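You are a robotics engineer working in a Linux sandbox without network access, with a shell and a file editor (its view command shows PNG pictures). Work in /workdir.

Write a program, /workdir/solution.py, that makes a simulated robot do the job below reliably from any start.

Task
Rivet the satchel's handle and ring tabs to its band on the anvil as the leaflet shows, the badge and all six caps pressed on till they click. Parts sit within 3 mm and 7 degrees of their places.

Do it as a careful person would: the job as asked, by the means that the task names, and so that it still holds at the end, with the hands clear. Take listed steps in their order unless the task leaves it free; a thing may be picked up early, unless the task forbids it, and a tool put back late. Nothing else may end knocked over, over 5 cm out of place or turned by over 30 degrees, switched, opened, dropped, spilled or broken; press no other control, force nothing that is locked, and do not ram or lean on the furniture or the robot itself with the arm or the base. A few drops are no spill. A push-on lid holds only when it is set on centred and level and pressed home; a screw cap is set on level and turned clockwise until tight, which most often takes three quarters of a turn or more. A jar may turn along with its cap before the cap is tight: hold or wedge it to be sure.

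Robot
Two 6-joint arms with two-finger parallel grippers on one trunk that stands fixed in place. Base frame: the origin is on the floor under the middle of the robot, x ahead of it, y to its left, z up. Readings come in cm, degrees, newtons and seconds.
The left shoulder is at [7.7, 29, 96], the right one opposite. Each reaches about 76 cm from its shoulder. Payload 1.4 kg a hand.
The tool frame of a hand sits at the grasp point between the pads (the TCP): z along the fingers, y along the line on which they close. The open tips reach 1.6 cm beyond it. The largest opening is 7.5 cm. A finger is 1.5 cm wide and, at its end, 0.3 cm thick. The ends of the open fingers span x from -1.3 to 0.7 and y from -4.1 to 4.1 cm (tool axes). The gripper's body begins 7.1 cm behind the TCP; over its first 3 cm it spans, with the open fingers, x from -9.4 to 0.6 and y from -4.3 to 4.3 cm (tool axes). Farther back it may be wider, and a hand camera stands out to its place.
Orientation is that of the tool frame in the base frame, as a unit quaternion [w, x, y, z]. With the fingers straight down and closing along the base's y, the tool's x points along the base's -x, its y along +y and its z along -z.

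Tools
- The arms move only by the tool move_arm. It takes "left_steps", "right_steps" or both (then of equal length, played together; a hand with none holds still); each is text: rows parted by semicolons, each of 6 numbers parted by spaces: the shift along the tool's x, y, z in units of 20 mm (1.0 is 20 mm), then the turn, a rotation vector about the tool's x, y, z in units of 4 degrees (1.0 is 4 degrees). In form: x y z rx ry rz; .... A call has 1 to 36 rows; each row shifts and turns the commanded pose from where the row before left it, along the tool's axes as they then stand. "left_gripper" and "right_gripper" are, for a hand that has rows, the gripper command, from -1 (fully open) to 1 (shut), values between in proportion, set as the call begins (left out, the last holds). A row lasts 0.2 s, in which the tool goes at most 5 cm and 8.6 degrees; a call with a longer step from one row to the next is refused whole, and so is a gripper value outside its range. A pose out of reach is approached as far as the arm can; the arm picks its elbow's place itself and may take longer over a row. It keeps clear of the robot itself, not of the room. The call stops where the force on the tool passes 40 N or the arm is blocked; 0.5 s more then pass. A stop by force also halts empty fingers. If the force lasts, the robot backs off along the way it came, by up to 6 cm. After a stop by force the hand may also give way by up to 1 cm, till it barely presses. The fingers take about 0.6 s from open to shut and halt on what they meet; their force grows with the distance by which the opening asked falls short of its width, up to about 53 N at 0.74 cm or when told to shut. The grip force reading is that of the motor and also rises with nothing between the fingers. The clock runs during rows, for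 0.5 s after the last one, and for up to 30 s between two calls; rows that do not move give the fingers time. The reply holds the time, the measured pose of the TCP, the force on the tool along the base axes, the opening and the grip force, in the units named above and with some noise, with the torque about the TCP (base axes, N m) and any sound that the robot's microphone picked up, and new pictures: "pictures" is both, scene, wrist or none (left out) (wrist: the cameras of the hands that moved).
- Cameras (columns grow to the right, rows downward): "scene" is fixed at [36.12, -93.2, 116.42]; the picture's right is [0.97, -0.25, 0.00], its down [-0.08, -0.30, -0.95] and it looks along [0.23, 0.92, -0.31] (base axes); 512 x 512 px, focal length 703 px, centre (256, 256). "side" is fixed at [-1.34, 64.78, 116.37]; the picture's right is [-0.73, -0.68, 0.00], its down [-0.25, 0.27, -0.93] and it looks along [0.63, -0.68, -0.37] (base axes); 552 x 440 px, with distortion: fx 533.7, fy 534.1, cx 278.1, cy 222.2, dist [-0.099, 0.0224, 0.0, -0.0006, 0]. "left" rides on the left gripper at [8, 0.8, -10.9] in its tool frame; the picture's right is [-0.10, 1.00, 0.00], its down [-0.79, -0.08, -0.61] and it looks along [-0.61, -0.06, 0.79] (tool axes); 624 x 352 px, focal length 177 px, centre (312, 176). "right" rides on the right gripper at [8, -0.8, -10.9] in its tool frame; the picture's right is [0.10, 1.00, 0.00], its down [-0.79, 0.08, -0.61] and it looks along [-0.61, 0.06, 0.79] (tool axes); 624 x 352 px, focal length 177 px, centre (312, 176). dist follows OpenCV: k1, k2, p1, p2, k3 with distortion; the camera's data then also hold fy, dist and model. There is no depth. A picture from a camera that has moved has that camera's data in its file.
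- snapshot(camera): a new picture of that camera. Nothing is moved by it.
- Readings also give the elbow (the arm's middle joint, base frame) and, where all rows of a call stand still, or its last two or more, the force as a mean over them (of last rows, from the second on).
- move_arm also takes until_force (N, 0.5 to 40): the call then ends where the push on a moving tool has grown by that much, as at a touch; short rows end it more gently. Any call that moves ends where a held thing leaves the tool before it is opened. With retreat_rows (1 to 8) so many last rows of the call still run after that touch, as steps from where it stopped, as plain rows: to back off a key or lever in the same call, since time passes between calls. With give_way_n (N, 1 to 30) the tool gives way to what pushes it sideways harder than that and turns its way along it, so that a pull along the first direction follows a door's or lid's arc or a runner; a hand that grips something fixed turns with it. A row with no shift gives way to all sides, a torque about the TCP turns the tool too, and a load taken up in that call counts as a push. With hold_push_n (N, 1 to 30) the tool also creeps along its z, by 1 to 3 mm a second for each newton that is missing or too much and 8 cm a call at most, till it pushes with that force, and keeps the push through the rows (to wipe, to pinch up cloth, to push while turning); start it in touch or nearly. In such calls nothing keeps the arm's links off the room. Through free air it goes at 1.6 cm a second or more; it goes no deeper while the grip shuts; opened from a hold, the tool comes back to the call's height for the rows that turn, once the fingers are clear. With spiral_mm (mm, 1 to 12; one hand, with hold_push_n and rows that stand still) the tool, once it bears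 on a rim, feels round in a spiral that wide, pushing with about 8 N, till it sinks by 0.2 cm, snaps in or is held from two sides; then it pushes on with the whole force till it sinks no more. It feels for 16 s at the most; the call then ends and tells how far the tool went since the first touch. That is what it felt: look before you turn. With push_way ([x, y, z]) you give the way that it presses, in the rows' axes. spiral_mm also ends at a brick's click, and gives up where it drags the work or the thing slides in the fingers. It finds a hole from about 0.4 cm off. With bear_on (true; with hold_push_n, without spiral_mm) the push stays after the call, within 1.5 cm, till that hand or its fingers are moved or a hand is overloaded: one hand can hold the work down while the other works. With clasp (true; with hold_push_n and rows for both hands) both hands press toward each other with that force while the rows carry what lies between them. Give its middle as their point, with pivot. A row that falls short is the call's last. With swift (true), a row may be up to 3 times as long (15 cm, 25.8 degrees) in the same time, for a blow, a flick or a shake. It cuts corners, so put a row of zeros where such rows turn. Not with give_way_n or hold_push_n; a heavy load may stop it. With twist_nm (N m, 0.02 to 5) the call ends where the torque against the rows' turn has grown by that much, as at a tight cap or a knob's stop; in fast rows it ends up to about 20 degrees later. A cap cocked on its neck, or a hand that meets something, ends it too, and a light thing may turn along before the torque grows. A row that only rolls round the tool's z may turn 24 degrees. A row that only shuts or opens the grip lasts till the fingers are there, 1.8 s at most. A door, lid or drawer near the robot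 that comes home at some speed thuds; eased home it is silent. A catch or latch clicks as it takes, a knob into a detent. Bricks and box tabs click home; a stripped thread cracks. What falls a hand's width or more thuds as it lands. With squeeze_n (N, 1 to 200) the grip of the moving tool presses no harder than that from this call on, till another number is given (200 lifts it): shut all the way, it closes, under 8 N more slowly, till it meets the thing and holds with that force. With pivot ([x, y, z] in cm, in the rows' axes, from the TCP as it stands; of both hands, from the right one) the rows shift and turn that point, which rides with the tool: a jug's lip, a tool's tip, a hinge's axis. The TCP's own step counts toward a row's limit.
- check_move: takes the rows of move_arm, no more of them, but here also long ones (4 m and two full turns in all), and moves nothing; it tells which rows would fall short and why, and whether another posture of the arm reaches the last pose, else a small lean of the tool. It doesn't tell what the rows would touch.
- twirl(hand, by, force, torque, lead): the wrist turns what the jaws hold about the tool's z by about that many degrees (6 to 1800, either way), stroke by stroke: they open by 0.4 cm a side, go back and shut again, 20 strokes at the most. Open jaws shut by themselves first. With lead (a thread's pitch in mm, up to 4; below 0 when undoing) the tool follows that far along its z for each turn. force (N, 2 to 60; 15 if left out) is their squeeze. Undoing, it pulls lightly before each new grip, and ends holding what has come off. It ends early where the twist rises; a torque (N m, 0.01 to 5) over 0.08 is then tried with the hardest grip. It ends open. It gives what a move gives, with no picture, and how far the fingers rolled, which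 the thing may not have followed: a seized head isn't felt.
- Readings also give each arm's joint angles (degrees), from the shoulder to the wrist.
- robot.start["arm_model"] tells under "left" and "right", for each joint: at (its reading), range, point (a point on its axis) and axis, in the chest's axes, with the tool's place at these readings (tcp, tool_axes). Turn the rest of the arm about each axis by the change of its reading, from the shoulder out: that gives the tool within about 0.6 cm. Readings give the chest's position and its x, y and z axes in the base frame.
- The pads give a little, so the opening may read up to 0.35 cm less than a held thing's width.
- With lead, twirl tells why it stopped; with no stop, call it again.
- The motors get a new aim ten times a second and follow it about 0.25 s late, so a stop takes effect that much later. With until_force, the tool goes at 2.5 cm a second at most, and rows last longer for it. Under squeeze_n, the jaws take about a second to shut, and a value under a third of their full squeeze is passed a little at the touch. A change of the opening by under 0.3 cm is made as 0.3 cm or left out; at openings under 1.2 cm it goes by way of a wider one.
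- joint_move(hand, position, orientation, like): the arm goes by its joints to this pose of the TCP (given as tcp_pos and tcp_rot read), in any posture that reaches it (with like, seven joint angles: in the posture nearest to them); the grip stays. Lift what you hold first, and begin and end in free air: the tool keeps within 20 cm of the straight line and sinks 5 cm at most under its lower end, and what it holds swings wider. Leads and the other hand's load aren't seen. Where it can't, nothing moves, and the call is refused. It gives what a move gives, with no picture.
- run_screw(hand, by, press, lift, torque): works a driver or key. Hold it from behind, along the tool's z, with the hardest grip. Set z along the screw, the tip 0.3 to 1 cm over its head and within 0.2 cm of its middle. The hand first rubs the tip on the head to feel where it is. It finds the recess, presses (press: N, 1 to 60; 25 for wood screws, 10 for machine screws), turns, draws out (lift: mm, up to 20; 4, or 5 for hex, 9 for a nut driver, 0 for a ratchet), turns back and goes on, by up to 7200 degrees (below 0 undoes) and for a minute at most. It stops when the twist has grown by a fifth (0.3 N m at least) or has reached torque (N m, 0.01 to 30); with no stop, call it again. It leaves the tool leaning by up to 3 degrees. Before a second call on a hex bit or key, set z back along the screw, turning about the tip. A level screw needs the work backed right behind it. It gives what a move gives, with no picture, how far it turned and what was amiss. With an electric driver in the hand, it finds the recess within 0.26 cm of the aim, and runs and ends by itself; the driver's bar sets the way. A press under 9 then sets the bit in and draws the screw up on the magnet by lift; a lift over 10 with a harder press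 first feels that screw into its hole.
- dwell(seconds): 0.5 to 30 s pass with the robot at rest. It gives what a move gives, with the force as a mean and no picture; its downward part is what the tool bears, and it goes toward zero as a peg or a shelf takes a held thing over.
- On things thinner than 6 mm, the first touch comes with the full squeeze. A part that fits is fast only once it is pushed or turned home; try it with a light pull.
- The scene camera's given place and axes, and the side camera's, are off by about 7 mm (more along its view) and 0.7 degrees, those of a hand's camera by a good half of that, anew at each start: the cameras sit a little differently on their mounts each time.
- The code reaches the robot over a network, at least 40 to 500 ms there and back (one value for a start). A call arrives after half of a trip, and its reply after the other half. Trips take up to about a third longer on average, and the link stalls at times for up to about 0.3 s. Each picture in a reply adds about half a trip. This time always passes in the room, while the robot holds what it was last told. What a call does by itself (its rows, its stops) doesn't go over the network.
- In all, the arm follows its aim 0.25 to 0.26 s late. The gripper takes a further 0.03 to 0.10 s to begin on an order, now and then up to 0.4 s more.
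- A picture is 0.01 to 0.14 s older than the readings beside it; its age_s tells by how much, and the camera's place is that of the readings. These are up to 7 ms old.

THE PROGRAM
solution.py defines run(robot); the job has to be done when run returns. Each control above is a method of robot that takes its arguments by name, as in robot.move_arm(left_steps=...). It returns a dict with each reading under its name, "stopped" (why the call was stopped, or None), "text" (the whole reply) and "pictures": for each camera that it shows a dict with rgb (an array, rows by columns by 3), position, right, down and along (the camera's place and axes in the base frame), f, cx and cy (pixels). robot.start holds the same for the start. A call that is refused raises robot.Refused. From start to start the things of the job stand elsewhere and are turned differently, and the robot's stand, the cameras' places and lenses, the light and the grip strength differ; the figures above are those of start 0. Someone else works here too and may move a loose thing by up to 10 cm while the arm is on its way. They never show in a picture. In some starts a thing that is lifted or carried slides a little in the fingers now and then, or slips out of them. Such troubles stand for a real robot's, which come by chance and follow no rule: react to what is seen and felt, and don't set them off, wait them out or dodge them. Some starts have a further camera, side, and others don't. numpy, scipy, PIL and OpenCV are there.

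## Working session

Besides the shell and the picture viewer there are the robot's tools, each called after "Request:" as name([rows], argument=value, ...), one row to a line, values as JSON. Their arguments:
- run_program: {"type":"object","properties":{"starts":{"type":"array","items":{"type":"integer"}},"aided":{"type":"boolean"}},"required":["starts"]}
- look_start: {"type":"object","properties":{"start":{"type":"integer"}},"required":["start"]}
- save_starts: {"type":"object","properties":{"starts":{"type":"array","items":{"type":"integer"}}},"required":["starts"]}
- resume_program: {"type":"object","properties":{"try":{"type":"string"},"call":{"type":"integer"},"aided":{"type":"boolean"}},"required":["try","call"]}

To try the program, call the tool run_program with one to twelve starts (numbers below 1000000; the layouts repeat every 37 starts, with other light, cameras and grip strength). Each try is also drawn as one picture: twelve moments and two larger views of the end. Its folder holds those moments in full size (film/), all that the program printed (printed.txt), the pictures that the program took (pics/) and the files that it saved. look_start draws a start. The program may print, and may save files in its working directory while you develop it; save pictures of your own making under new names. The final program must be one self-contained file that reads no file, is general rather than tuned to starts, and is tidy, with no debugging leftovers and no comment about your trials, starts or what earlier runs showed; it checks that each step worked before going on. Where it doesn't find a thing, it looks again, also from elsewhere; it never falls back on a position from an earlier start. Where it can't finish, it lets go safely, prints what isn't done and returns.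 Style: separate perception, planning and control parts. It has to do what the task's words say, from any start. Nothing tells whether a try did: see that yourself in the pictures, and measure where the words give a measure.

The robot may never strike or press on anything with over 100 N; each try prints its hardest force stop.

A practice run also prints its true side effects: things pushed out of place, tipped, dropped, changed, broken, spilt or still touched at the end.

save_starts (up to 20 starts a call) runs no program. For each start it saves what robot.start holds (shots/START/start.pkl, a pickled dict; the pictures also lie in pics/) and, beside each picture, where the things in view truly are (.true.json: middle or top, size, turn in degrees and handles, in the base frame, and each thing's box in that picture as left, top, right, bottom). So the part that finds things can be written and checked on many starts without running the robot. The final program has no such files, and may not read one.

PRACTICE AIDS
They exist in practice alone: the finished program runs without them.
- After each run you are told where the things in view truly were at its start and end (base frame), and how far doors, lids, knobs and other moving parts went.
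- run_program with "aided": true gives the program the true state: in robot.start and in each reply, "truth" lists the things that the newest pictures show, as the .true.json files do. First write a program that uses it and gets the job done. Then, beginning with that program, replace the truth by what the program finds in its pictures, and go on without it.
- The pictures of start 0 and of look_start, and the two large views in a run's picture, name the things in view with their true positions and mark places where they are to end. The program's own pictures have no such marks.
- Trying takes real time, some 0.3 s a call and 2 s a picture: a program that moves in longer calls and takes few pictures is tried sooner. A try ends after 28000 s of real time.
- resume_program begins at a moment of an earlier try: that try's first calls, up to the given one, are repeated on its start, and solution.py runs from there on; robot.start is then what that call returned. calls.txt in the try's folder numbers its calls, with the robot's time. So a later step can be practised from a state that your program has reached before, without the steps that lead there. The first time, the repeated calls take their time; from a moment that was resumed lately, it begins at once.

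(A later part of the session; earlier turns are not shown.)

```bash
cd /workdir; cat src/30_plan.py
```

```text
# =============================================================================================
# Planning
# =============================================================================================

TIP_CORNERS = np.array([-0.52, 0.7])  # the x of the two corners of a finger's tip
ALL_ROUND = range(0, 360, 15)
PRESSING_TILT = 12  # puts the wrist above the fingertips, so that it does not kick aside when a part gives

# The places from which the right hand surveys the table, each with its yaw, tilt and lean; the
# left hand takes their mirror images.
TOUR = [((30, -20, 96), 20, 0, 0), ((40, -10, 92), 10, 0, 0), ((48, -13, 89), 20, 14, 0), ((42, -10, 87), 70, 5, 0),
        ((43, -28, 88), 75, 5, 0), ((36, -18, 90), 30, 0, 24), ((36, -16, 89), 20, 0, -24), ((38, -17, 88), -45, 0, 0),
        ((26, -12, 88), 0, -8, 0), ((28, -30, 88), -10, 0, 0)]
PARKED = ((24, -42, 98), -20, 0, 0)


def station(eye, place, yaw, tilt, lean):
    """A pose that is given for the right hand, for this eye's hand."""
    side = eye.kinematics.sign
    return pointing(np.multiply(place, (1, side, 1)), yaw * side, tilt, lean * side)


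class Slot:
    """The place of one part: along the anvil, above its top, and the slots on whose parts it is
    centred. The badge and the caps stand proud of their places until they are pressed."""

    def __init__(self, shape, along, height, yaws, anchors=()):
        self.shape, self.along, self.yaws, self.anchors = shape, along, yaws, anchors
        self.proud = {BADGE: 0.14, CAP: 0.15}.get(shape, 0)
        self.height = height + self.proud
        self.ends = np.outer((-1, 1), X) * {STRIP: 12.1, BAND: 12.1, HANDLE: 9.6, BADGE: 1.1}.get(shape, 0)
        self.part, self.done = None, False

    def __str__(self):
        return "the %s at %.1f cm from the anvil's middle" % (self.shape.name, self.along)

    def goals(self, scene):
        return [scene.on_anvil(self.along, self.height, yaw) for yaw in self.yaws]

    def home(self, scene, near):
        """The goal that is turned most like a given pose, centred on the anchors as they stand."""
        goal = max(self.goals(scene), key=lambda goal: goal[:3, 0] @ near[:3, 0])
        if not self.anchors:
            return goal
        offsets = np.array([slot.part.place - scene.on_anvil(slot.along)[:3, 3] for slot in self.anchors])
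        levers = np.array([slot.along - self.along for slot in self.anchors])
        turn = np.degrees(levers @ offsets @ scene.anvil.pose[:3, 1] / max(levers @ levers, 1))
        return nudged(goal, np.r_[offsets.mean(0)[:2], 0, 0, 0, turn])


def leaflet_steps():
    """The slots in the order of the leaflet; those of one list are checked together."""
    posts = [Slot(POST, along, -DIMPLE_DEPTH, ALL_ROUND) for along in POST_PLACES]
    on_band = STRIP_THICKNESS + BAND_THICKNESS
    band = Slot(BAND, 0, STRIP_THICKNESS, (0, 180), posts)
    singles = [Slot(STRIP, 0, 0, (0, 180), posts), band, Slot(BADGE, 0, on_band, (0, 180), [band]),
               Slot(TAB, POST_PLACES[5], on_band, [0], posts[5:]), Slot(TAB, POST_PLACES[0], on_band, [180], posts[:1]),
               Slot(HANDLE, 0, on_band, (0, 180), posts[1:5]),
               *(Slot(CAP, post.along, on_band + FOOT_THICKNESS, ALL_ROUND, [post]) for post in [posts[5], *posts[:5]])]
    return [posts[:2:-1], posts[:3], *([slot] for slot in singles)]


class Grasp:
    """A pose of the fingers on a part, the width that they hold, and how far they open for it."""

    def __init__(self, fingers, width, opening, cost=0.0):
        self.fingers, self.width, self.opening, self.cost = fingers, width, opening, cost
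        self.point_in_part = apply(fingers, FINGER_END * Z)


def pinch(point, yaw, tilt, pad_x, pad_height=0.0, lean=0.0):
    """The pose of fingers that have this point of their pads at the given point."""
    return pointing(point, yaw, tilt, lean) @ pose((-pad_x, 0, pad_height - FINGER_END))


def corner_drop(pad_x, tilt):
    """How far the lowest corner of tilted fingertips is below this point of their ends."""
    return np.max((TIP_CORNERS - pad_x) * np.sin(np.radians(tilt)))


def pinch_down_to(level, along, yaw, tilt, lean=0.0, pad_x=None):
    """The pose of fingers whose lowest corner is on this level, beside the given x."""
    pad_x = np.interp(tilt, (-15, 5, 35, 50), (0.0, 0.35, 0.35, 0.6)) if pad_x is None else pad_x
    return pinch((along, 0, level + corner_drop(pad_x, tilt)), yaw, tilt, pad_x, 0, lean)


def tilt_cost(tilt, best=5):
    return ((tilt - best) / 30) ** 2 + max(tilt - 45, -20 - tilt, 0) / 3


@functools.cache
def grasps_of(shape):
    """The ways to hold a part for putting it in its place."""
    tilts = np.r_[-34, -30:51:5, 53]
    if shape is POST:
        return ([Grasp(pinch_down_to(level, 0, yaw, tilt), 0.36, 1.8, cost + tilt_cost(tilt))
                 for yaw in ALL_ROUND for tilt in tilts for level, cost in ((0.75, 0), (1.05, 5))]
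                + [Grasp(pinch_down_to(0.75, 0, yaw, tilt, 0, 0.52), 0.36, 1.8, 4 + tilt_cost(tilt))
                   for yaw in ALL_ROUND for tilt in range(-10, 11, 5)])
    if shape is CAP:
        return ([Grasp(pinch_down_to(0.14, 0, yaw, tilt), 1.14, 2.3, tilt_cost(tilt, PRESSING_TILT))
                 for yaw in ALL_ROUND for tilt in tilts[:-1]]
                + [Grasp(pinch_down_to(0.1, 0, yaw, tilt, 0, pad_x), 1.14, 1.9, 3 + tilt_cost(tilt))
                   for yaw in ALL_ROUND for tilt, pad_x in ((20, -0.4), (30, -0.15), (40, 0.05), (50, 0.35))])
    if shape in (STRIP, BAND):
        width = np.ptp(shape.corners[:, 1])
        overhanging = [(-0.45 - 0.03 * abs(lean), lean, abs(lean) / 2) for lean in (0, -7, 7, -14, 14)]
        return [Grasp(pinch_down_to(level, along, yaw, tilt, lean), width, width + 1.4,
                      cost + tilt_cost(tilt) + max(tilt - 30, 0) / 5 + (along / 5) ** 2)
                for yaw in (0, 180) for tilt in tilts[4:-1] for along in np.arange(-11, 11.1)
                for level, lean, cost in [*overhanging, (0.0, 0, 25)]]
    if shape is HANDLE:
        return [Grasp(pinch((0, 0, 4.46), yaw, tilt, 0, 0.9, lean), 1.72, 3.6, tilt_cost(tilt) + (lean / 20) ** 2)
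                for yaw in (0, 180) for tilt in tilts for lean in np.arange(-60, 61, 7.5)]
    if shape is TAB:
        return ([Grasp(pinch((RING, 0, 1.7), yaw, tilt, 0.1), 0.34, 1.8, tilt_cost(tilt))
                 for yaw in (-90, 90) for tilt in tilts]
                + [Grasp(pinch_down_to(0.45, RING, yaw, tilt), 3.0, 4.4, 4 + tilt_cost(tilt))
                   for yaw in (0, 180) for tilt in tilts])
    return [Grasp(pinch_down_to(0.27, 0, yaw, tilt, 0, np.interp(tilt, (-15, 15), (-0.37, 0.55))),
                  width, width + 1.4, cost + tilt_cost(tilt))
            for yaws, width, cost in (((0, 180), 1.76, 0), ((-90, 90), 3.92, 15)) for yaw in yaws for tilt in tilts]


# Flat grips that reach the farthest caps. The tips go a little past a cap's middle, so that it is not squeezed outwards.
CAP_FETCHES = [Grasp(pinch_down_to(0.12, 0, yaw, 53, 0, 0.9), 1.14, 2.1, 4) for yaw in range(0, 360, 5)]

# The line about which a small part is turned upright: its direction, its height in the part, and its length there.
AXLES = {POST: (Y, POST_HEAD / 2, 1.12), CAP: (Y, 0.42, 1.12), BADGE: (X, 0.19, 3.92)}


def fallen_grasps(body, turns=(-90, 90)):
    """The ways to hold a fallen small part; unless other turns are given, at the ends of its axle."""
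    axle, height, width = AXLES[body.shape]
    middle = apply(body.pose, height * Z)
    rise = min(middle[2] - max(apply(body.pose, body.shape.corners)[:, 2].min(), TABLE) - 0.12, 0.48)
    grasps = []
    for turn, tilt in itertools.product(turns, range(-33, 52, 6)):
        pad_x = np.interp(tilt, (-27, 45), (0.05, 0.3))
        pad_height = (rise - corner_drop(pad_x, tilt)) / np.cos(np.radians(tilt))
        fingers = pinch(middle, heading(body.pose[:3, :3] @ axle) + turn, tilt, pad_x, pad_height)
        grasps.append(Grasp(inverse(body.pose) @ fingers, width, width + 1.1, (wrap(turn, 90) / 15) ** 2))
    return grasps


@functools.cache
def pushes_on(shape):
    """The ways to set the fingertips on the top of a part."""
    top = shape.corners[:, 2].max() * Z
    return [Grasp(pinch(top, yaw, tilt, 0.6), 0.3, 0.3, ((tilt - PRESSING_TILT) / 5) ** 2)
            for yaw in ALL_ROUND for tilt in range(6, 49, 3)]


def clearance(shape, placed, obstacles):
    """The least gap between a shape at a pose and the obstacles, up to 1.5 cm."""
    edges = apply(placed, shape.edges)
    gap = 1.5
    for body in obstacles:
        near = edges[norm(edges - apply(body.pose, body.shape.middle)) < body.shape.radius + 1.5]
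        if len(near):
            gap = min(gap, body.shape.distance(apply(inverse(body.pose), near)),
                      shape.distance(apply(inverse(placed) @ body.pose, body.shape.edges)))
    return gap


def clearance_above(shape, placed, obstacles):
    """As clearance, also on the way down to that pose."""
    return min(clearance(shape, shifted(placed, rise * Z), obstacles) for rise in (0, 1.3, 3))


def crowding_at(fingers, opening, obstacles):
    """The cost of bringing the fingers down to a pose among obstacles. They may end close above
    what the part lies on, but need room at their sides."""
    hand = gripper(round(opening, 1))
    last = clearance(hand, fingers, obstacles)
    if last < -0.15:
        return np.inf
    beside = min(clearance(hand, shifted(fingers, rise * Z), obstacles) for rise in (0.5, 1.5, 3))
    cost = 12 * max(1 - beside / 0.65, 0) ** 2 + 3 * max(1 - last / 0.3, 0) ** 2 + 20 * (min(last, beside) < 0.02)
    return cost if beside > -0.15 else np.inf


def hindrance(eye, fingers, spot, screens):
    """The cost of a camera that comes close to these bodies, or does not see the spot for them, on the way down to a pose."""
    cameras = [shifted(fingers @ inverse(eye.grip), rise * Z)[:3, 3] for rise in (1.2, 3)]
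    blind = sum(hidden_from(camera, spot[None], screens, 0.3)[0] or eye.ledge_hides(camera, spot - X) for camera in cameras)
    return 3 * blind + 10 * (1 - clearance(CAMERA, fingers, [body for body in screens if body.shape in TALL]) / 1.5) ** 2


def likeliest(tried):
    """Where a hole most likely is, from where it seemed to be, after dabs at these offsets have missed it."""
    offsets = prism(list(itertools.product(np.linspace(-0.4, 0.4, 41), repeat=2)), 0)
    odds = (1 + (norm(offsets) / 0.12) ** 2) ** -2
    for offset in tried:
        odds *= 1 - 0.7 * np.exp(-(norm((offsets - offset)[:, :2]) / 0.085) ** 2)
    return offsets[odds.argmax()]


class Transfer:
    """One carry of a part: the hand, its grasp, and the poses at which it takes and leaves the part."""

    def __init__(self, eye, grasp, start, goal, cost, crowding):
        self.eye, self.grasp, self.start, self.goal = eye, grasp, start, goal
        self.cost, self.crowding = cost + crowding, crowding  # in all, and of the obstacles at the goal


class Planner:
    """Chooses hands, grasps, stopovers and viewpoints that suit the arms and keep clear of things."""

    FRONT, BACK, LEFT = -20, 19, 34  # how far the table is free, in the frame of the bench

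    def __init__(self, scene, eyes):
        self.scene, self.eyes = scene, eyes
        self.mishaps = []  # the poses of the fingers at which something has gone wrong
        self.strong_reach = dict.fromkeys(eyes, 54)  # how far from its base each arm can press hard enough

    def bad_luck(self, fingers):
        """The cost of coming back to where something has gone wrong, turned in the same way."""
        twists = [twist_between(mishap, fingers) for mishap in self.mishaps]
        return 4 * sum(norm(twist[:2]) < 2 and abs(twist[2]) < 4 and norm(twist[3:]) < 20 for twist in twists)

    def feebleness(self, goals):
        """The cost, for each arm and goal, of having to press a part home there."""
        return 1.5 * np.maximum([[norm((goal[:3, 3] - eye.kinematics.base)[:2]) - self.strong_reach[eye] for goal in goals]
                                 for eye in self.eyes], 0)

    def by_arm(self, goals, goal_costs):
        """Pairs each eye with the costs of the goals, which may be the same for both."""
        return zip(self.eyes, np.broadcast_to(goal_costs, (len(self.eyes), len(goals))))

    def strain(self, eye, fingers):
        """How awkward each of these poses is for the arm; infinite where it is out of reach."""
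        kinematics, corners = eye.kinematics, gripper(2.0).outermost
        heights = fingers[..., 2, :3] @ corners.T + fingers[..., 2, 3:] - TABLE
        free = np.all(heights > np.interp(FINGER_END - corners[:, 2], (0, 6), (-0.15, 0.45)), -1)
        fingers, costs = fingers[free], np.where(free, 0.0, np.inf)
        for rise in (0, 2.5):
            tools = shifted(fingers, rise * Z - eye.errors[16:])
            joints = kinematics.joints(tools) - eye.errors[:6]
            room = kinematics.margins(joints) - [5, 5, 7, 4, 4, 4]
            tight = np.maximum(1 - room / [15, 15, 49, 15, 15, 15], 0) ** 2 @ [1, 1, 3.8, 1, 1, 1]
            folded = np.sum(np.maximum((joints[:, [0, 2]] - [60, 135]) / 12, 0) ** 2, -1)
            stretched = 0.12 * np.maximum(32 - joints[:, 2], 0) ** 2  # the arm then sways
            gap = kinematics.trunk_gap(tools)
            near_trunk = 4 * np.maximum(1 - gap / 4, 0) ** 2 + 20 * np.maximum(0.7 - gap, 0)
            costs[free] += np.where((room.min(-1) > 0) & (gap > -1.5), tight + folded + stretched + near_trunk, np.inf)
        fingers = inverse(self.scene.bench) @ fingers
        x, y, z = np.moveaxis(fingers[:, :3, :3] @ corners.T + fingers[:, :3, 3:], 1, 0)
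        costs[free] += 2 * np.maximum(x - self.BACK - 0.3 * z, 0).max(-1) + 0.2 * np.maximum(y - self.LEFT - z, 0).max(-1)
        return costs

    def strains(self, eye, places, holds, place_costs=0):
        """The strain of each hold on a part at each of these poses."""
        batches = np.array_split(np.reshape(places, (-1, 1, 4, 4)), len(places) * len(holds) // 5000 + 1)
        return np.vstack([self.strain(eye, batch @ holds) for batch in batches]) + np.reshape(place_costs, (-1, 1))

    def transfers(self, start, goals, grasps, obstacles, goal_costs=0):
        """Yields the ways to carry a part from start to one of the goals, about the best first."""
        crowdings = {}

        def crowding(fingers, opening):
            key = opening, fingers.round(2).tobytes()
            if key not in crowdings:
                crowdings[key] = crowding_at(fingers, opening, obstacles) + self.bad_luck(fingers)
            return crowdings[key]

        @functools.cache
        def hindrance_at_start(eye, grasp):
            screens = [body for body in obstacles if body.shape in (*TALL, ANVIL, BADGE, BAND, STRIP)]
            return hindrance(eye, start @ grasp.fingers, apply(start, grasp.point_in_part), screens)

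        tall = [body for body in obstacles if body.shape in TALL]
        options = []
        holds = np.array([grasp.fingers for grasp in grasps])
        for eye, extras in self.by_arm(goals, goal_costs):
            costs = self.strain(eye, start @ holds) + [grasp.cost for grasp in grasps]
            usable = np.flatnonzero(np.isfinite(costs))
            costs = costs[usable] + self.strains(eye, goals, holds[usable], extras)
            options += [(costs[k, j], eye, grasps[usable[j]], goals[k]) for k, j in np.argwhere(np.isfinite(costs))]
        options.sort(key=lambda option: option[0])
        waiting = []
        for cost, eye, grasp, goal in options:
            while waiting and waiting[-1].cost <= cost:
                yield waiting.pop()
            cost += crowding(start @ grasp.fingers, grasp.opening)
            at_goal = crowding(goal @ grasp.fingers, grasp.width + 0.3) if np.isfinite(cost) else np.inf
            if np.isfinite(at_goal):
                cost += hindrance(eye, goal @ grasp.fingers, goal[:3, 3] + 0.6 * Z, tall)
                waiting.append(Transfer(eye, grasp, start, goal, cost + hindrance_at_start(eye, grasp), at_goal))
                waiting.sort(key=lambda transfer: -transfer.cost)
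        yield from reversed(waiting)

    def prospects(self, starts, goals, grasps, goal_costs=0):
        """The cost of the best transfer from each of the starts, leaving obstacles aside."""
        holds = np.array([grasp.fingers for grasp in grasps])
        return np.min([(self.strains(eye, starts, holds) + [grasp.cost for grasp in grasps]
                        + self.strains(eye, goals, holds, extras).min(0, initial=np.inf)).min(1)
                       for eye, extras in self.by_arm(goals, goal_costs)], 0)

    def outlook(self, shape, starts, goals):
        """The prospects of upright parts of this shape; caps are pressed home by the hand that brings them."""
        return self.prospects(starts, goals, grasps_of(shape), self.feebleness(goals) * (shape is CAP))

    def room(self, body, spots):
        """How far these spots are from the other things and from the borders of the free table, up to 6 cm."""
        others = np.vstack([apply(other.pose, other.shape.edges) for other in self.scene.standing(body)])
        depths = apply(inverse(self.scene.bench), spots)[..., 0]
        to_border = np.minimum(depths - self.FRONT, self.BACK - depths) + 2
        return np.minimum(KDTree(others[:, :2]).query(spots[..., :2])[0], np.minimum(to_border, 6))

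    def free_spots(self, body):
        """Poses for a small part on the bare table in front of the anvil, in six places with the most room round them."""
        spots = apply(self.scene.bench, [(-x, y, 0) for x in range(6, 17, 2) for y in range(-18, 19, 2)])
        room, chosen = self.room(body, spots) - 0.01 * norm(spots - body.place), []
        for _ in range(6):
            chosen.append(spots[room.argmax()])
            room[norm(spots - chosen[-1]) < 7] = -np.inf
        return [pose(spot, yaw * Z) for spot in chosen for yaw in ALL_ROUND]

    def free_lanes(self, body):
        """The poses for a long part on the bare table that have the most room round them."""
        poses = np.array([self.scene.bench @ pose((x, y, 0), yaw * Z) for x in (*range(-16, -7, 2), 8, 10, 12)
                          for y in range(-21, 16, 3) for yaw in ALL_ROUND])
        spines = poses[:, None, :3, 3] + np.arange(-10, 11)[:, None] * poses[:, None, :3, 0]
        return poses[np.argsort(-self.room(body, spines).min(1))[:40]]

    def rests(self, body, tilts=(0,), drops=(0,)):
        """Poses in which a part can be let go, and their costs, which grow from tilt to tilt: on the
        bare table or, for the long flat parts, across the block, where their ends can be taken again."""
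        poses, costs = [], []
        blocks = [other for other in self.scene.fixtures if other.shape is BLOCK and body.shape in (STRIP, BAND)]
        others = self.scene.standing(body, *blocks)
        flats = ([block.pose @ pose((0, y, BLOCK_TOP), yaw * Z)
                  for block in blocks for y in (0, -4, 4) for yaw in (0, -15, 15, 180, 165, 195)]
                 or (self.free_lanes if body.shape.radius > 5 else self.free_spots)(body))
        for flat in flats:
            front = apply(inverse(self.scene.bench) @ flat, body.shape.corners)[:, 0].min()
            gap = clearance(body.shape, flat, others)
            if gap > 0.15 if blocks else gap > 1.0 and front > self.FRONT:
                for tilt, drop in itertools.product(tilts, drops):
                    turn = pose(turn=tilt * AXLES.get(body.shape, [Y])[0])
                    lowest = apply(turn, body.shape.corners)[:, 2].min() if body.shape in SMALL else 0
                    poses.append(flat @ shifted(turn, (drop - lowest) * Z))
                    costs.append(0.5 * tilts.index(tilt) ** 2 + 3 * drop)
        return poses, costs

    def deliveries(self, body, goals):
        """Yields the ways to carry an upright part straight to one of the goals."""
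        return self.transfers(body.pose, goals, grasps_of(body.shape), self.scene.standing(body),
                              self.feebleness(goals) * (body.shape is CAP))

    def pushes(self, body):
        """Yields the ways to press on a part where it is."""
        return self.transfers(body.pose, [body.pose], pushes_on(body.shape), self.scene.standing(body),
                              self.feebleness([body.pose]))

    def stopovers(self, body, goals):
        """Yields the ways to carry a part to a place from which it gets to one of the goals more easily."""
        rests, _ = self.rests(body)
        grasps = grasps_of(body.shape) + CAP_FETCHES * (body.shape is CAP)
        return self.transfers(body.pose, rests, grasps, self.scene.standing(body), self.outlook(body.shape, rests, goals))

    def returns(self, body, start, grasps):
        """Yields the ways to put a part back where it came from or, rather if it is a post or cap, on the bare table."""
        rests, costs = self.rests(body)
        return self.transfers(start, [body.berth, *rests], grasps, self.scene.standing(body),
                              [2 if body.shape in ROUND else -3, *costs])

    def rightings(self, body, detour_cost):
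        """Yields the ways to turn a fallen small part onto its base or, if it lies on its top,
        onto its side, and the ways to lay it where that is done more easily."""
        tilt, obstacles = tilt_of(body.pose), self.scene.standing(body)
        rests, costs = self.rests(body, (90, 96, 99, 102) if tilt > 125 else (0, 12, 24, 34), (0.05, 0.25, 0.6))
        spins = range(0, 180, 15) if tilt > 170 and body.shape is CAP else [0]
        twins = [Body(body.shape, body.pose @ pose(turn=spin * Z)) for spin in spins]
        options = [self.transfers(twin.pose, rests, fallen_grasps(twin), obstacles, costs) for twin in twins]
        layings, _ = self.rests(body, [tilt], [0.05])
        grasps = fallen_grasps(body, range(0, 360, 18) if body.shape is CAP else (-90, 90, -70, 70, -110, 110))
        detours = self.prospects(layings, rests, fallen_grasps(body), costs) + detour_cost
        return heapq.merge(*options, self.transfers(body.pose, layings, grasps, obstacles, detours), key=lambda t: t.cost)

    def access(self, body, obstacles):
        """The cost of taking an upright part up and setting it down again among these obstacles."""
        return next((transfer.cost for transfer in self.transfers(body.pose, [body.pose], grasps_of(body.shape), obstacles)),
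                    np.inf)

    def needs_moving(self, body, walls):
        """Whether a part is in the way of the work, or would be walled in by these bodies of it when
        its turn comes, or has fallen and so needs room all round."""
        spots = abs(apply(inverse(self.scene.anvil.pose) @ body.pose, body.shape.edges))[:, :2]
        if np.all(spots < (15.5, 2.5 if body.shape is HANDLE else 3.0), 1).any() or tilt_of(body.pose) > 35:
            return True
        fixtures = self.scene.fixtures
        return bool(walls) and self.access(body, fixtures + walls) > max(self.access(body, fixtures) + 6, 12)

    def beside_posts(self, body, goal):
        """The shift from its goal at which a long flat part does not hide the posts, and keeps off the tall things."""
        tall = [other for other in self.scene.standing() if other.shape in TALL]
        return max((side * self.scene.bench[:3, 0] for side in (2.5, -2.5)),
                   key=lambda shift: clearance(body.shape, shifted(goal, 2 * Z + shift), tall))

    def sweep_places(self):
        """Places from whose near views the whole table round the anvil is seen."""
        return [apply(self.scene.bench, (x, y, 0)) for x, y in (
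            (-12, 22), (10, 22), (10, 8), (-12, 8), (-12, -8), (10, -8), (10, -24), (-12, -24))]

    def lookout(self, place):
        """The point over a place at which to look so that the hand keeps above whatever may be there."""
        height = 5.5 if self.scene.lacks_tall() else 1.5
        return np.r_[place[:2], max(TABLE + height, level_at(place, self.scene.supports()) + 0.5)]

    def view_poses(self, eye, place, sought, apart_from, along, extra_cost):
        """Yields poses from which a camera sees the bodies that are sought at a place closely and
        aslant, from other sides than the given views, and rather along this direction."""
        stances = list(itertools.product(ALL_ROUND, range(-20, 51, 10), (-6, -2, 1.5, 3.5, 6), (0, 4)))
        poses = np.array([pose(place, yaw * Z) @ pointing((beyond, 0, 4.6 - 0.02 * tilt + rise), 0, tilt)
                          for yaw, tilt, beyond, rise in stances])
        cameras = poses @ inverse(eye.grip)
        sights = place - cameras[:, :3, 3]
        costs = extra_cost + self.strain(eye, poses) + (norm(sights) / 9) ** 2 + 4 * unit(sights)[:, 2] ** 2
        costs += [0.3 * max(-tilt, tilt - 40, 0) + max(-beyond, 0) for _, tilt, beyond, _ in stances]
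        costs += 25 * ramp(-unit(sights)[:, 2], 0.88, 1) - 20 * unit(sights) @ along
        costs[(dot(unit(sights), cameras[:, :3, 2]) < 0.82) | eye.ledge_hides(cameras[:, :3, 3], place - 2 * X)] = np.inf
        for view in apart_from:
            costs += 8 * np.maximum(unit(sights * [1, 1, 0]) @ unit((place - view.camera[:3, 3]) * [1, 1, 0]), 0) ** 2
        screens = [body for body in self.scene.standing(*sought) if body.shape not in ROUND]
        usable, obstacles = np.flatnonzero(np.isfinite(costs)), self.scene.standing()
        for probe in place + prism(circle(0.45, count=4), -0.15) if len(usable) else ():
            costs[usable] += 5 * hidden_from(probe, cameras[usable, :3, 3], screens)
        for k in usable[np.argsort(costs[usable])]:
            if clearance_above(LOOKING_HAND, poses[k], obstacles) > 1.2:
                yield costs[k], eye, poses[k]
```

```bash
cd /workdir; grep -n "PUSH" -A25 runs/063_start266/dev.txt | cut -c1-400 | head -60; awk '/^## 43[3-9] /,/^## 443 /' runs/063_start266/log.txt | cut -c1-700 | head -200
```

```text
211:PUSH badge [51.7  8.7 77.2]->[51.7  8.7 77.2] left cost 0.9 tilt 15->15 az -31->-31 at [-0.3 -0.5  0.7] r 50
212-   on top [0.04 0.02 0.02] [ 0.63 -0.7   3.86] 0.31
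213-   press 20 [ 0.01 -0.05  0.02] [ 1.55 -0.58  3.8 ] most 33.1 13 []
214-   press 25 [ 0.05 -0.01  0.04] [-1.74  0.58  2.45] most 33.1 13 []
215-    HEARD heard: snap call 440
216-   press 29 [-0.7  -0.38  2.5 ] [-3.3   0.67  4.64] most 33.1 14 ['heard: snap', 'stopped in row 15 (left hand): the force on the tool passed its limit at 41 N (the readings are from after the stop); the commanded pose is now the measured one']
217-  SNAP badge True 29
218-  belies 389 0.05
219-Stopped: the band has come off the anvil.
220-Not done: the post at 12.1 cm from the anvil's middle.
221-Not done: the post at 9.6 cm from the anvil's middle.
222-Not done: the post at 7.5 cm from the anvil's middle.
223-Not done: the post at -12.1 cm from the anvil's middle.
224-Not done: the post at -9.6 cm from the anvil's middle.
225-Not done: the post at -7.5 cm from the anvil's middle.
226-Not done: the strip at 0.0 cm from the anvil's middle.
227-Not done: the band at 0.0 cm from the anvil's middle.
228-Not done: the badge at 0.0 cm from the anvil's middle.
229-Not done: the ring tab at 12.1 cm from the anvil's middle.
230-Not done: the ring tab at -12.1 cm from the anvil's middle.
231-Not done: the handle at 0.0 cm from the anvil's middle.
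232-Not done: the cap at 12.1 cm from the anvil's middle.
233-Not done: the cap at -12.1 cm from the anvil's middle.
234-Not done: the cap at -9.6 cm from the anvil's middle.
235-Not done: the cap at -7.5 cm from the anvil's middle.
236-Not done: the cap at 7.5 cm from the anvil's middle.
## 433 move_arm {'squeeze_n': 200, 'left_gripper': 0.9066666666666667, 'pictures': 'wrist'} 
time_s: 1198.6
left_tcp_pos: [52.58, 8.17, 82.11]
left_tcp_rot: [0.146, 0.296, 0.943, -0.041]
left_ft_force: [0.5, 0.0, 0.6]
left_mean force: [-0.25, -0.2, 0.41]
left_ft_torque: [0.02, -0.02, -0.01]
left_grip_width: 0.31
left_grasp_force: 0.0
left_joint angles: [25.1, 55.2, 0.0, 59.3, 48.3, 87.5, -9.3]
left_elbow: [27.51, 19.92, 111.1]
right_tcp_pos: [25.22, -41.44, 97.57]
right_tcp_rot: [0.001, 0.207, 0.978, 0.019]
right_ft_force: [-0.1, 0.5, 0.6]
right_mean force: [0.34, -0.13, 0.1]
right_ft_torque: [-0.01, 0.03, 0.02]
right_grip_width: 5.0
right_grasp_force: 0.0
right_joint angles: [-31.0, -0.5, 0.0, 106.1, 75.0, 87.8, -7.1]
right_elbow: [7.48, -30.89, 122.41]
left joints allow a turn about the tool's z of: [110.0, -130.0]
chest position: [-0.01, -0.02, 96.01]
chest axes: [[1.0, 0.0, 0.0], [0.0, 1.0, 0.0], [0.0, 0.0, 1.0]]
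## 434 move_arm {} 
time_s: 1200.4
left_tcp_pos: [52.79, 8.58, 81.31]
left_tcp_rot: [0.148, 0.295, 0.943, -0.041]
left_ft_force: [0.5, -0.4, -0.1]
left_mean force: [1.02, -0.46, 0.11]
left_ft_torque: [0.01, 0.0, 0.05]
left_grip_width: 0.31
left_grasp_force: 0.1
left_joint angles: [24.6, 55.4, 0.0, 60.8, 46.3, 87.5, -9.7]
left_elbow: [27.58, 20.09, 111.0]
right_tcp_pos: [25.22, -41.44, 97.57]
right_tcp_rot: [0.001, 0.207, 0.978, 0.019]
right_ft_force: [-0.1, 1.3, -0.8]
right_mean force: [0.01, -0.03, 0.06]
right_ft_torque: [-0.01, 0.02, -0.03]
right_grip_width: 5.0
right_grasp_force: 0.1
right_joint angles: [-31.0, -0.5, 0.0, 106.1, 75.0, 87.8, -7.1]
right_elbow: [7.48, -30.89, 122.41]
left joints allow a turn about the tool's z of: [110.0, -130.0]
chest position: [-0.01, -0.02, 96.01]
chest axes: [[1.0, 0.0, 0.0], [0.0, 1.0, 0.0], [0.0, 0.0, 1.0]]
## 435 move_arm {'pictures': 'wrist'} 
time_s: 1201.7
left_tcp_pos: [52.8, 8.55, 80.91]
left_tcp_rot: [0.148, 0.295, 0.943, -0.041]
left_ft_force: [-0.2, -0.4, 0.0]
left_mean force: [0.44, 0.33, 0.22]
left_ft_torque: [0.0, -0.01, -0.01]
left_grip_width: 0.31
left_grasp_force: 0.2
left_joint angles: [24.7, 55.7, 0.0, 61.2, 45.5, 87.5, -9.7]
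left_elbow: [27.61, 20.09, 110.9]
right_tcp_pos: [25.22, -41.44, 97.57]
right_tcp_rot: [0.001, 0.207, 0.978, 0.019]
right_ft_force: [0.3, 0.1, -1.0]
right_mean force: [-0.1, 0.43, 0.03]
right_ft_torque: [0.02, 0.01, 0.01]
right_grip_width: 5.0
right_grasp_force: 0.0
right_joint angles: [-31.0, -0.5, 0.0, 106.1, 75.0, 87.8, -7.1]
right_elbow: [7.48, -30.89, 122.41]
left joints allow a turn about the tool's z of: [110.0, -130.0]
chest position: [-0.01, -0.02, 96.01]
chest axes: [[1.0, 0.0, 0.0], [0.0, 1.0, 0.0], [0.0, 0.0, 1.0]]
## 436 move_arm {} 
time_s: 1203.3
left_tcp_pos: [52.74, 8.58, 80.44]
left_tcp_rot: [0.148, 0.295, 0.943, -0.041]
left_ft_force: [0.6, -0.1, -0.3]
left_mean force: [0.09, -0.27, 0.5]
left_ft_torque: [0.0, -0.01, -0.01]
left_grip_width: 0.31
left_grasp_force: 0.1
left_joint angles: [24.7, 55.8, 0.0, 62.0, 44.6, 87.5, -9.7]
left_elbow: [27.7, 19.99, 110.78]
right_tcp_pos: [25.22, -41.44, 97.57]
right_tcp_rot: [0.001, 0.207, 0.978, 0.019]
right_ft_force: [0.1, 0.6, 0.6]
right_mean force: [-0.07, -0.04, 0.01]
right_ft_torque: [0.01, -0.01, 0.03]
right_grip_width: 5.0
right_grasp_force: 0.1
right_joint angles: [-31.0, -0.5, 0.0, 106.1, 75.0, 87.8, -7.1]
right_elbow: [7.48, -30.89, 122.41]
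left joints allow a turn about the tool's z of: [110.0, -130.0]
chest position: [-0.01, -0.02, 96.01]
chest axes: [[1.0, 0.0, 0.0], [0.0, 1.0, 0.0], [0.0, 0.0, 1.0]]
## 437 move_arm {} 
time_s: 1206.7
left_tcp_pos: [52.75, 8.51, 79.65]
left_tcp_rot: [0.15, 0.295, 0.943, -0.042]
left_ft_force: [0.0, -0.5, 3.4]
left_mean force: [0.63, -0.7, 3.86]
left_ft_torque: [0.03, 0.02, 0.03]
left_grip_width: 0.31
left_grasp_force: 0.0
left_joint angles: [24.6, 56.3, 0.0, 63.0, 43.0, 87.3, -9.7]
left_elbow: [27.81, 20.0, 110.61]
right_tcp_pos: [25.22, -41.44, 97.57]
right_tcp_rot: [0.001, 0.207, 0.978, 0.019]
right_ft_force: [0.7, 0.3, -0.7]
right_mean force: [-0.01, -0.07, -0.15]
right_ft_torque: [0.02, 0.01, -0.02]
right_grip_width: 5.0
right_grasp_force: 0.1
right_joint angles: [-31.0, -0.5, 0.0, 106.1, 75.0, 87.8, -7.1]
right_elbow: [7.48, -30.89, 122.41]
left joints allow a turn about the tool's z of: [110.0, -130.0]
chest position: [-0.02, -0.02, 96.01]
chest axes: [[1.0, 0.0, 0.0001], [0.0, 1.0, 0.0], [-0.0001, 0.0, 1.0]]
## 438 move_arm {'squeeze_n': 200} 
time_s: 1210.1
left_tcp_pos: [52.79, 8.51, 79.68]
left_tcp_rot: [0.152, 0.297, 0.942, -0.045]
left_ft_force: [0.5, -0.3, 3.8]
left_mean force: [1.55, -0.58, 3.8]
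left_ft_torque: [0.04, 0.02, -0.01]
left_grip_width: 0.31
left_grasp_force: 0.0
left_joint angles: [24.6, 56.1, 0.0, 63.4, 42.6, 87.1, -9.9]
left_elbow: [27.66, 20.07, 110.69]
right_tcp_pos: [25.22, -41.44, 97.57]
right_tcp_rot: [0.001, 0.207, 0.978, 0.019]
right_ft_force: [-0.2, 0.5, -0.1]
right_mean force: [0.14, 0.05, -0.3]
right_ft_torque: [0.0, -0.02, -0.02]
right_grip_width: 5.0
right_grasp_force: 0.1
right_joint angles: [-31.0, -0.5, 0.0, 106.1, 75.0, 87.8, -7.1]
right_elbow: [7.48, -30.89, 122.41]
left joints allow a turn about the tool's z of: [110.0, -130.0]
chest position: [-0.02, -0.02, 96.01]
chest axes: [[1.0, 0.0, 0.0001], [0.0, 1.0, 0.0], [-0.0001, 0.0, 1.0]]
## 439 move_arm {'squeeze_n': 200} 
time_s: 1213.5
left_tcp_pos: [52.82, 8.55, 79.69]
left_tcp_rot: [0.149, 0.296, 0.943, -0.043]
left_ft_force: [-2.0, 0.5, 1.8]
left_mean force: [-1.74, 0.58, 2.45]
left_ft_torque: [-0.02, -0.02, 0.02]
left_grip_width: 0.31
left_grasp_force: 0.1
left_joint angles: [24.6, 56.4, 0.0, 62.7, 43.3, 87.2, -9.8]
left_elbow: [27.78, 19.99, 110.61]
right_tcp_pos: [25.22, -41.44, 97.57]
right_tcp_rot: [0.001, 0.207, 0.978, 0.019]
right_ft_force: [-0.5, 0.0, -0.2]
right_mean force: [-0.17, 0.18, 0.22]
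right_ft_torque: [0.0, -0.01, 0.01]
right_grip_width: 5.0
right_grasp_force: 0.1
right_joint angles: [-31.0, -0.5, 0.0, 106.1, 75.0, 87.8, -7.1]
right_elbow: [7.48, -30.89, 122.41]
left joints allow a turn about the tool's z of: [110.0, -130.0]
chest position: [-0.01, -0.02, 96.01]
chest axes: [[1.0, 0.0, 0.0], [0.0, 1.0, 0.0], [0.0, 0.0, 1.0]]
## 440 move_arm {'squeeze_n': 200} 
time_s: 1217.1
left_tcp_pos: [51.99, 7.99, 82.14]
left_tcp_rot: [0.145, 0.297, 0.942, -0.057]
left_ft_force: [-0.9, 0.0, 1.1]
left_mean force: [-3.3, 0.67, 4.64]
left_ft_torque: [0.01, 0.0, -0.01]
left_grip_width: 0.31
left_grasp_force: 0.1
left_joint angles: [25.0, 53.6, 0.0, 62.3, 46.7, 85.7, -9.4]
left_elbow: [27.09, 20.2, 111.7]
right_tcp_pos: [25.23, -41.43, 97.57]
right_tcp_rot: [0.001, 0.207, 0.978, 0.019]
right_ft_force: [0.2, -0.4, 0.1]
right_mean force: [0.38, -0.09, -0.16]
right_ft_torque: [0.04, -0.01, 0.0]
right_grip_width: 5.0
right_grasp_force: 0.1
right_joint angles: [-31.0, -0.5, 0.0, 106.1, 75.0, 87.8, -7.1]
right_elbow: [7.48, -30.89, 122.41]
left joints allow a turn about the tool's z of: [110.0, -130.0]
chest position: [-0.01, -0.02, 96.01]
chest axes: [[1.0, 0.0, 0.0], [0.0, 1.0, 0.0], [0.0, 0.0, 1.0]]
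heard: snap
stops so far: 1, the hardest at 41 N
stopped in row 15 (left hand): the force on the tool passed its limit at 41 N (the readings are from after the stop); the commanded pose is now the measured one
## 441 move_arm {} 
time_s: 1219.3
left_tcp_pos: [51.56, 8.38, 82.72]
left_tcp_rot: [0.128, 0.296, 0.945, -0.055]
left_ft_force: [0.4, -0.7, 0.7]
left_mean force: [-0.27, -0.04, -0.59]
left_ft_torque: [0.01, -0.02, -0.01]
left_grip_width: 0.31
left_grasp_force: 0.0
left_joint angles: [24.8, 54.2, 0.0, 59.7, 50.7, 85.7, -9.4]
left_elbow: [27.2, 20.2, 111.49]
right_tcp_pos: [25.22, -41.43, 97.57]
right_tcp_rot: [0.001, 0.207, 0.978, 0.019]
```

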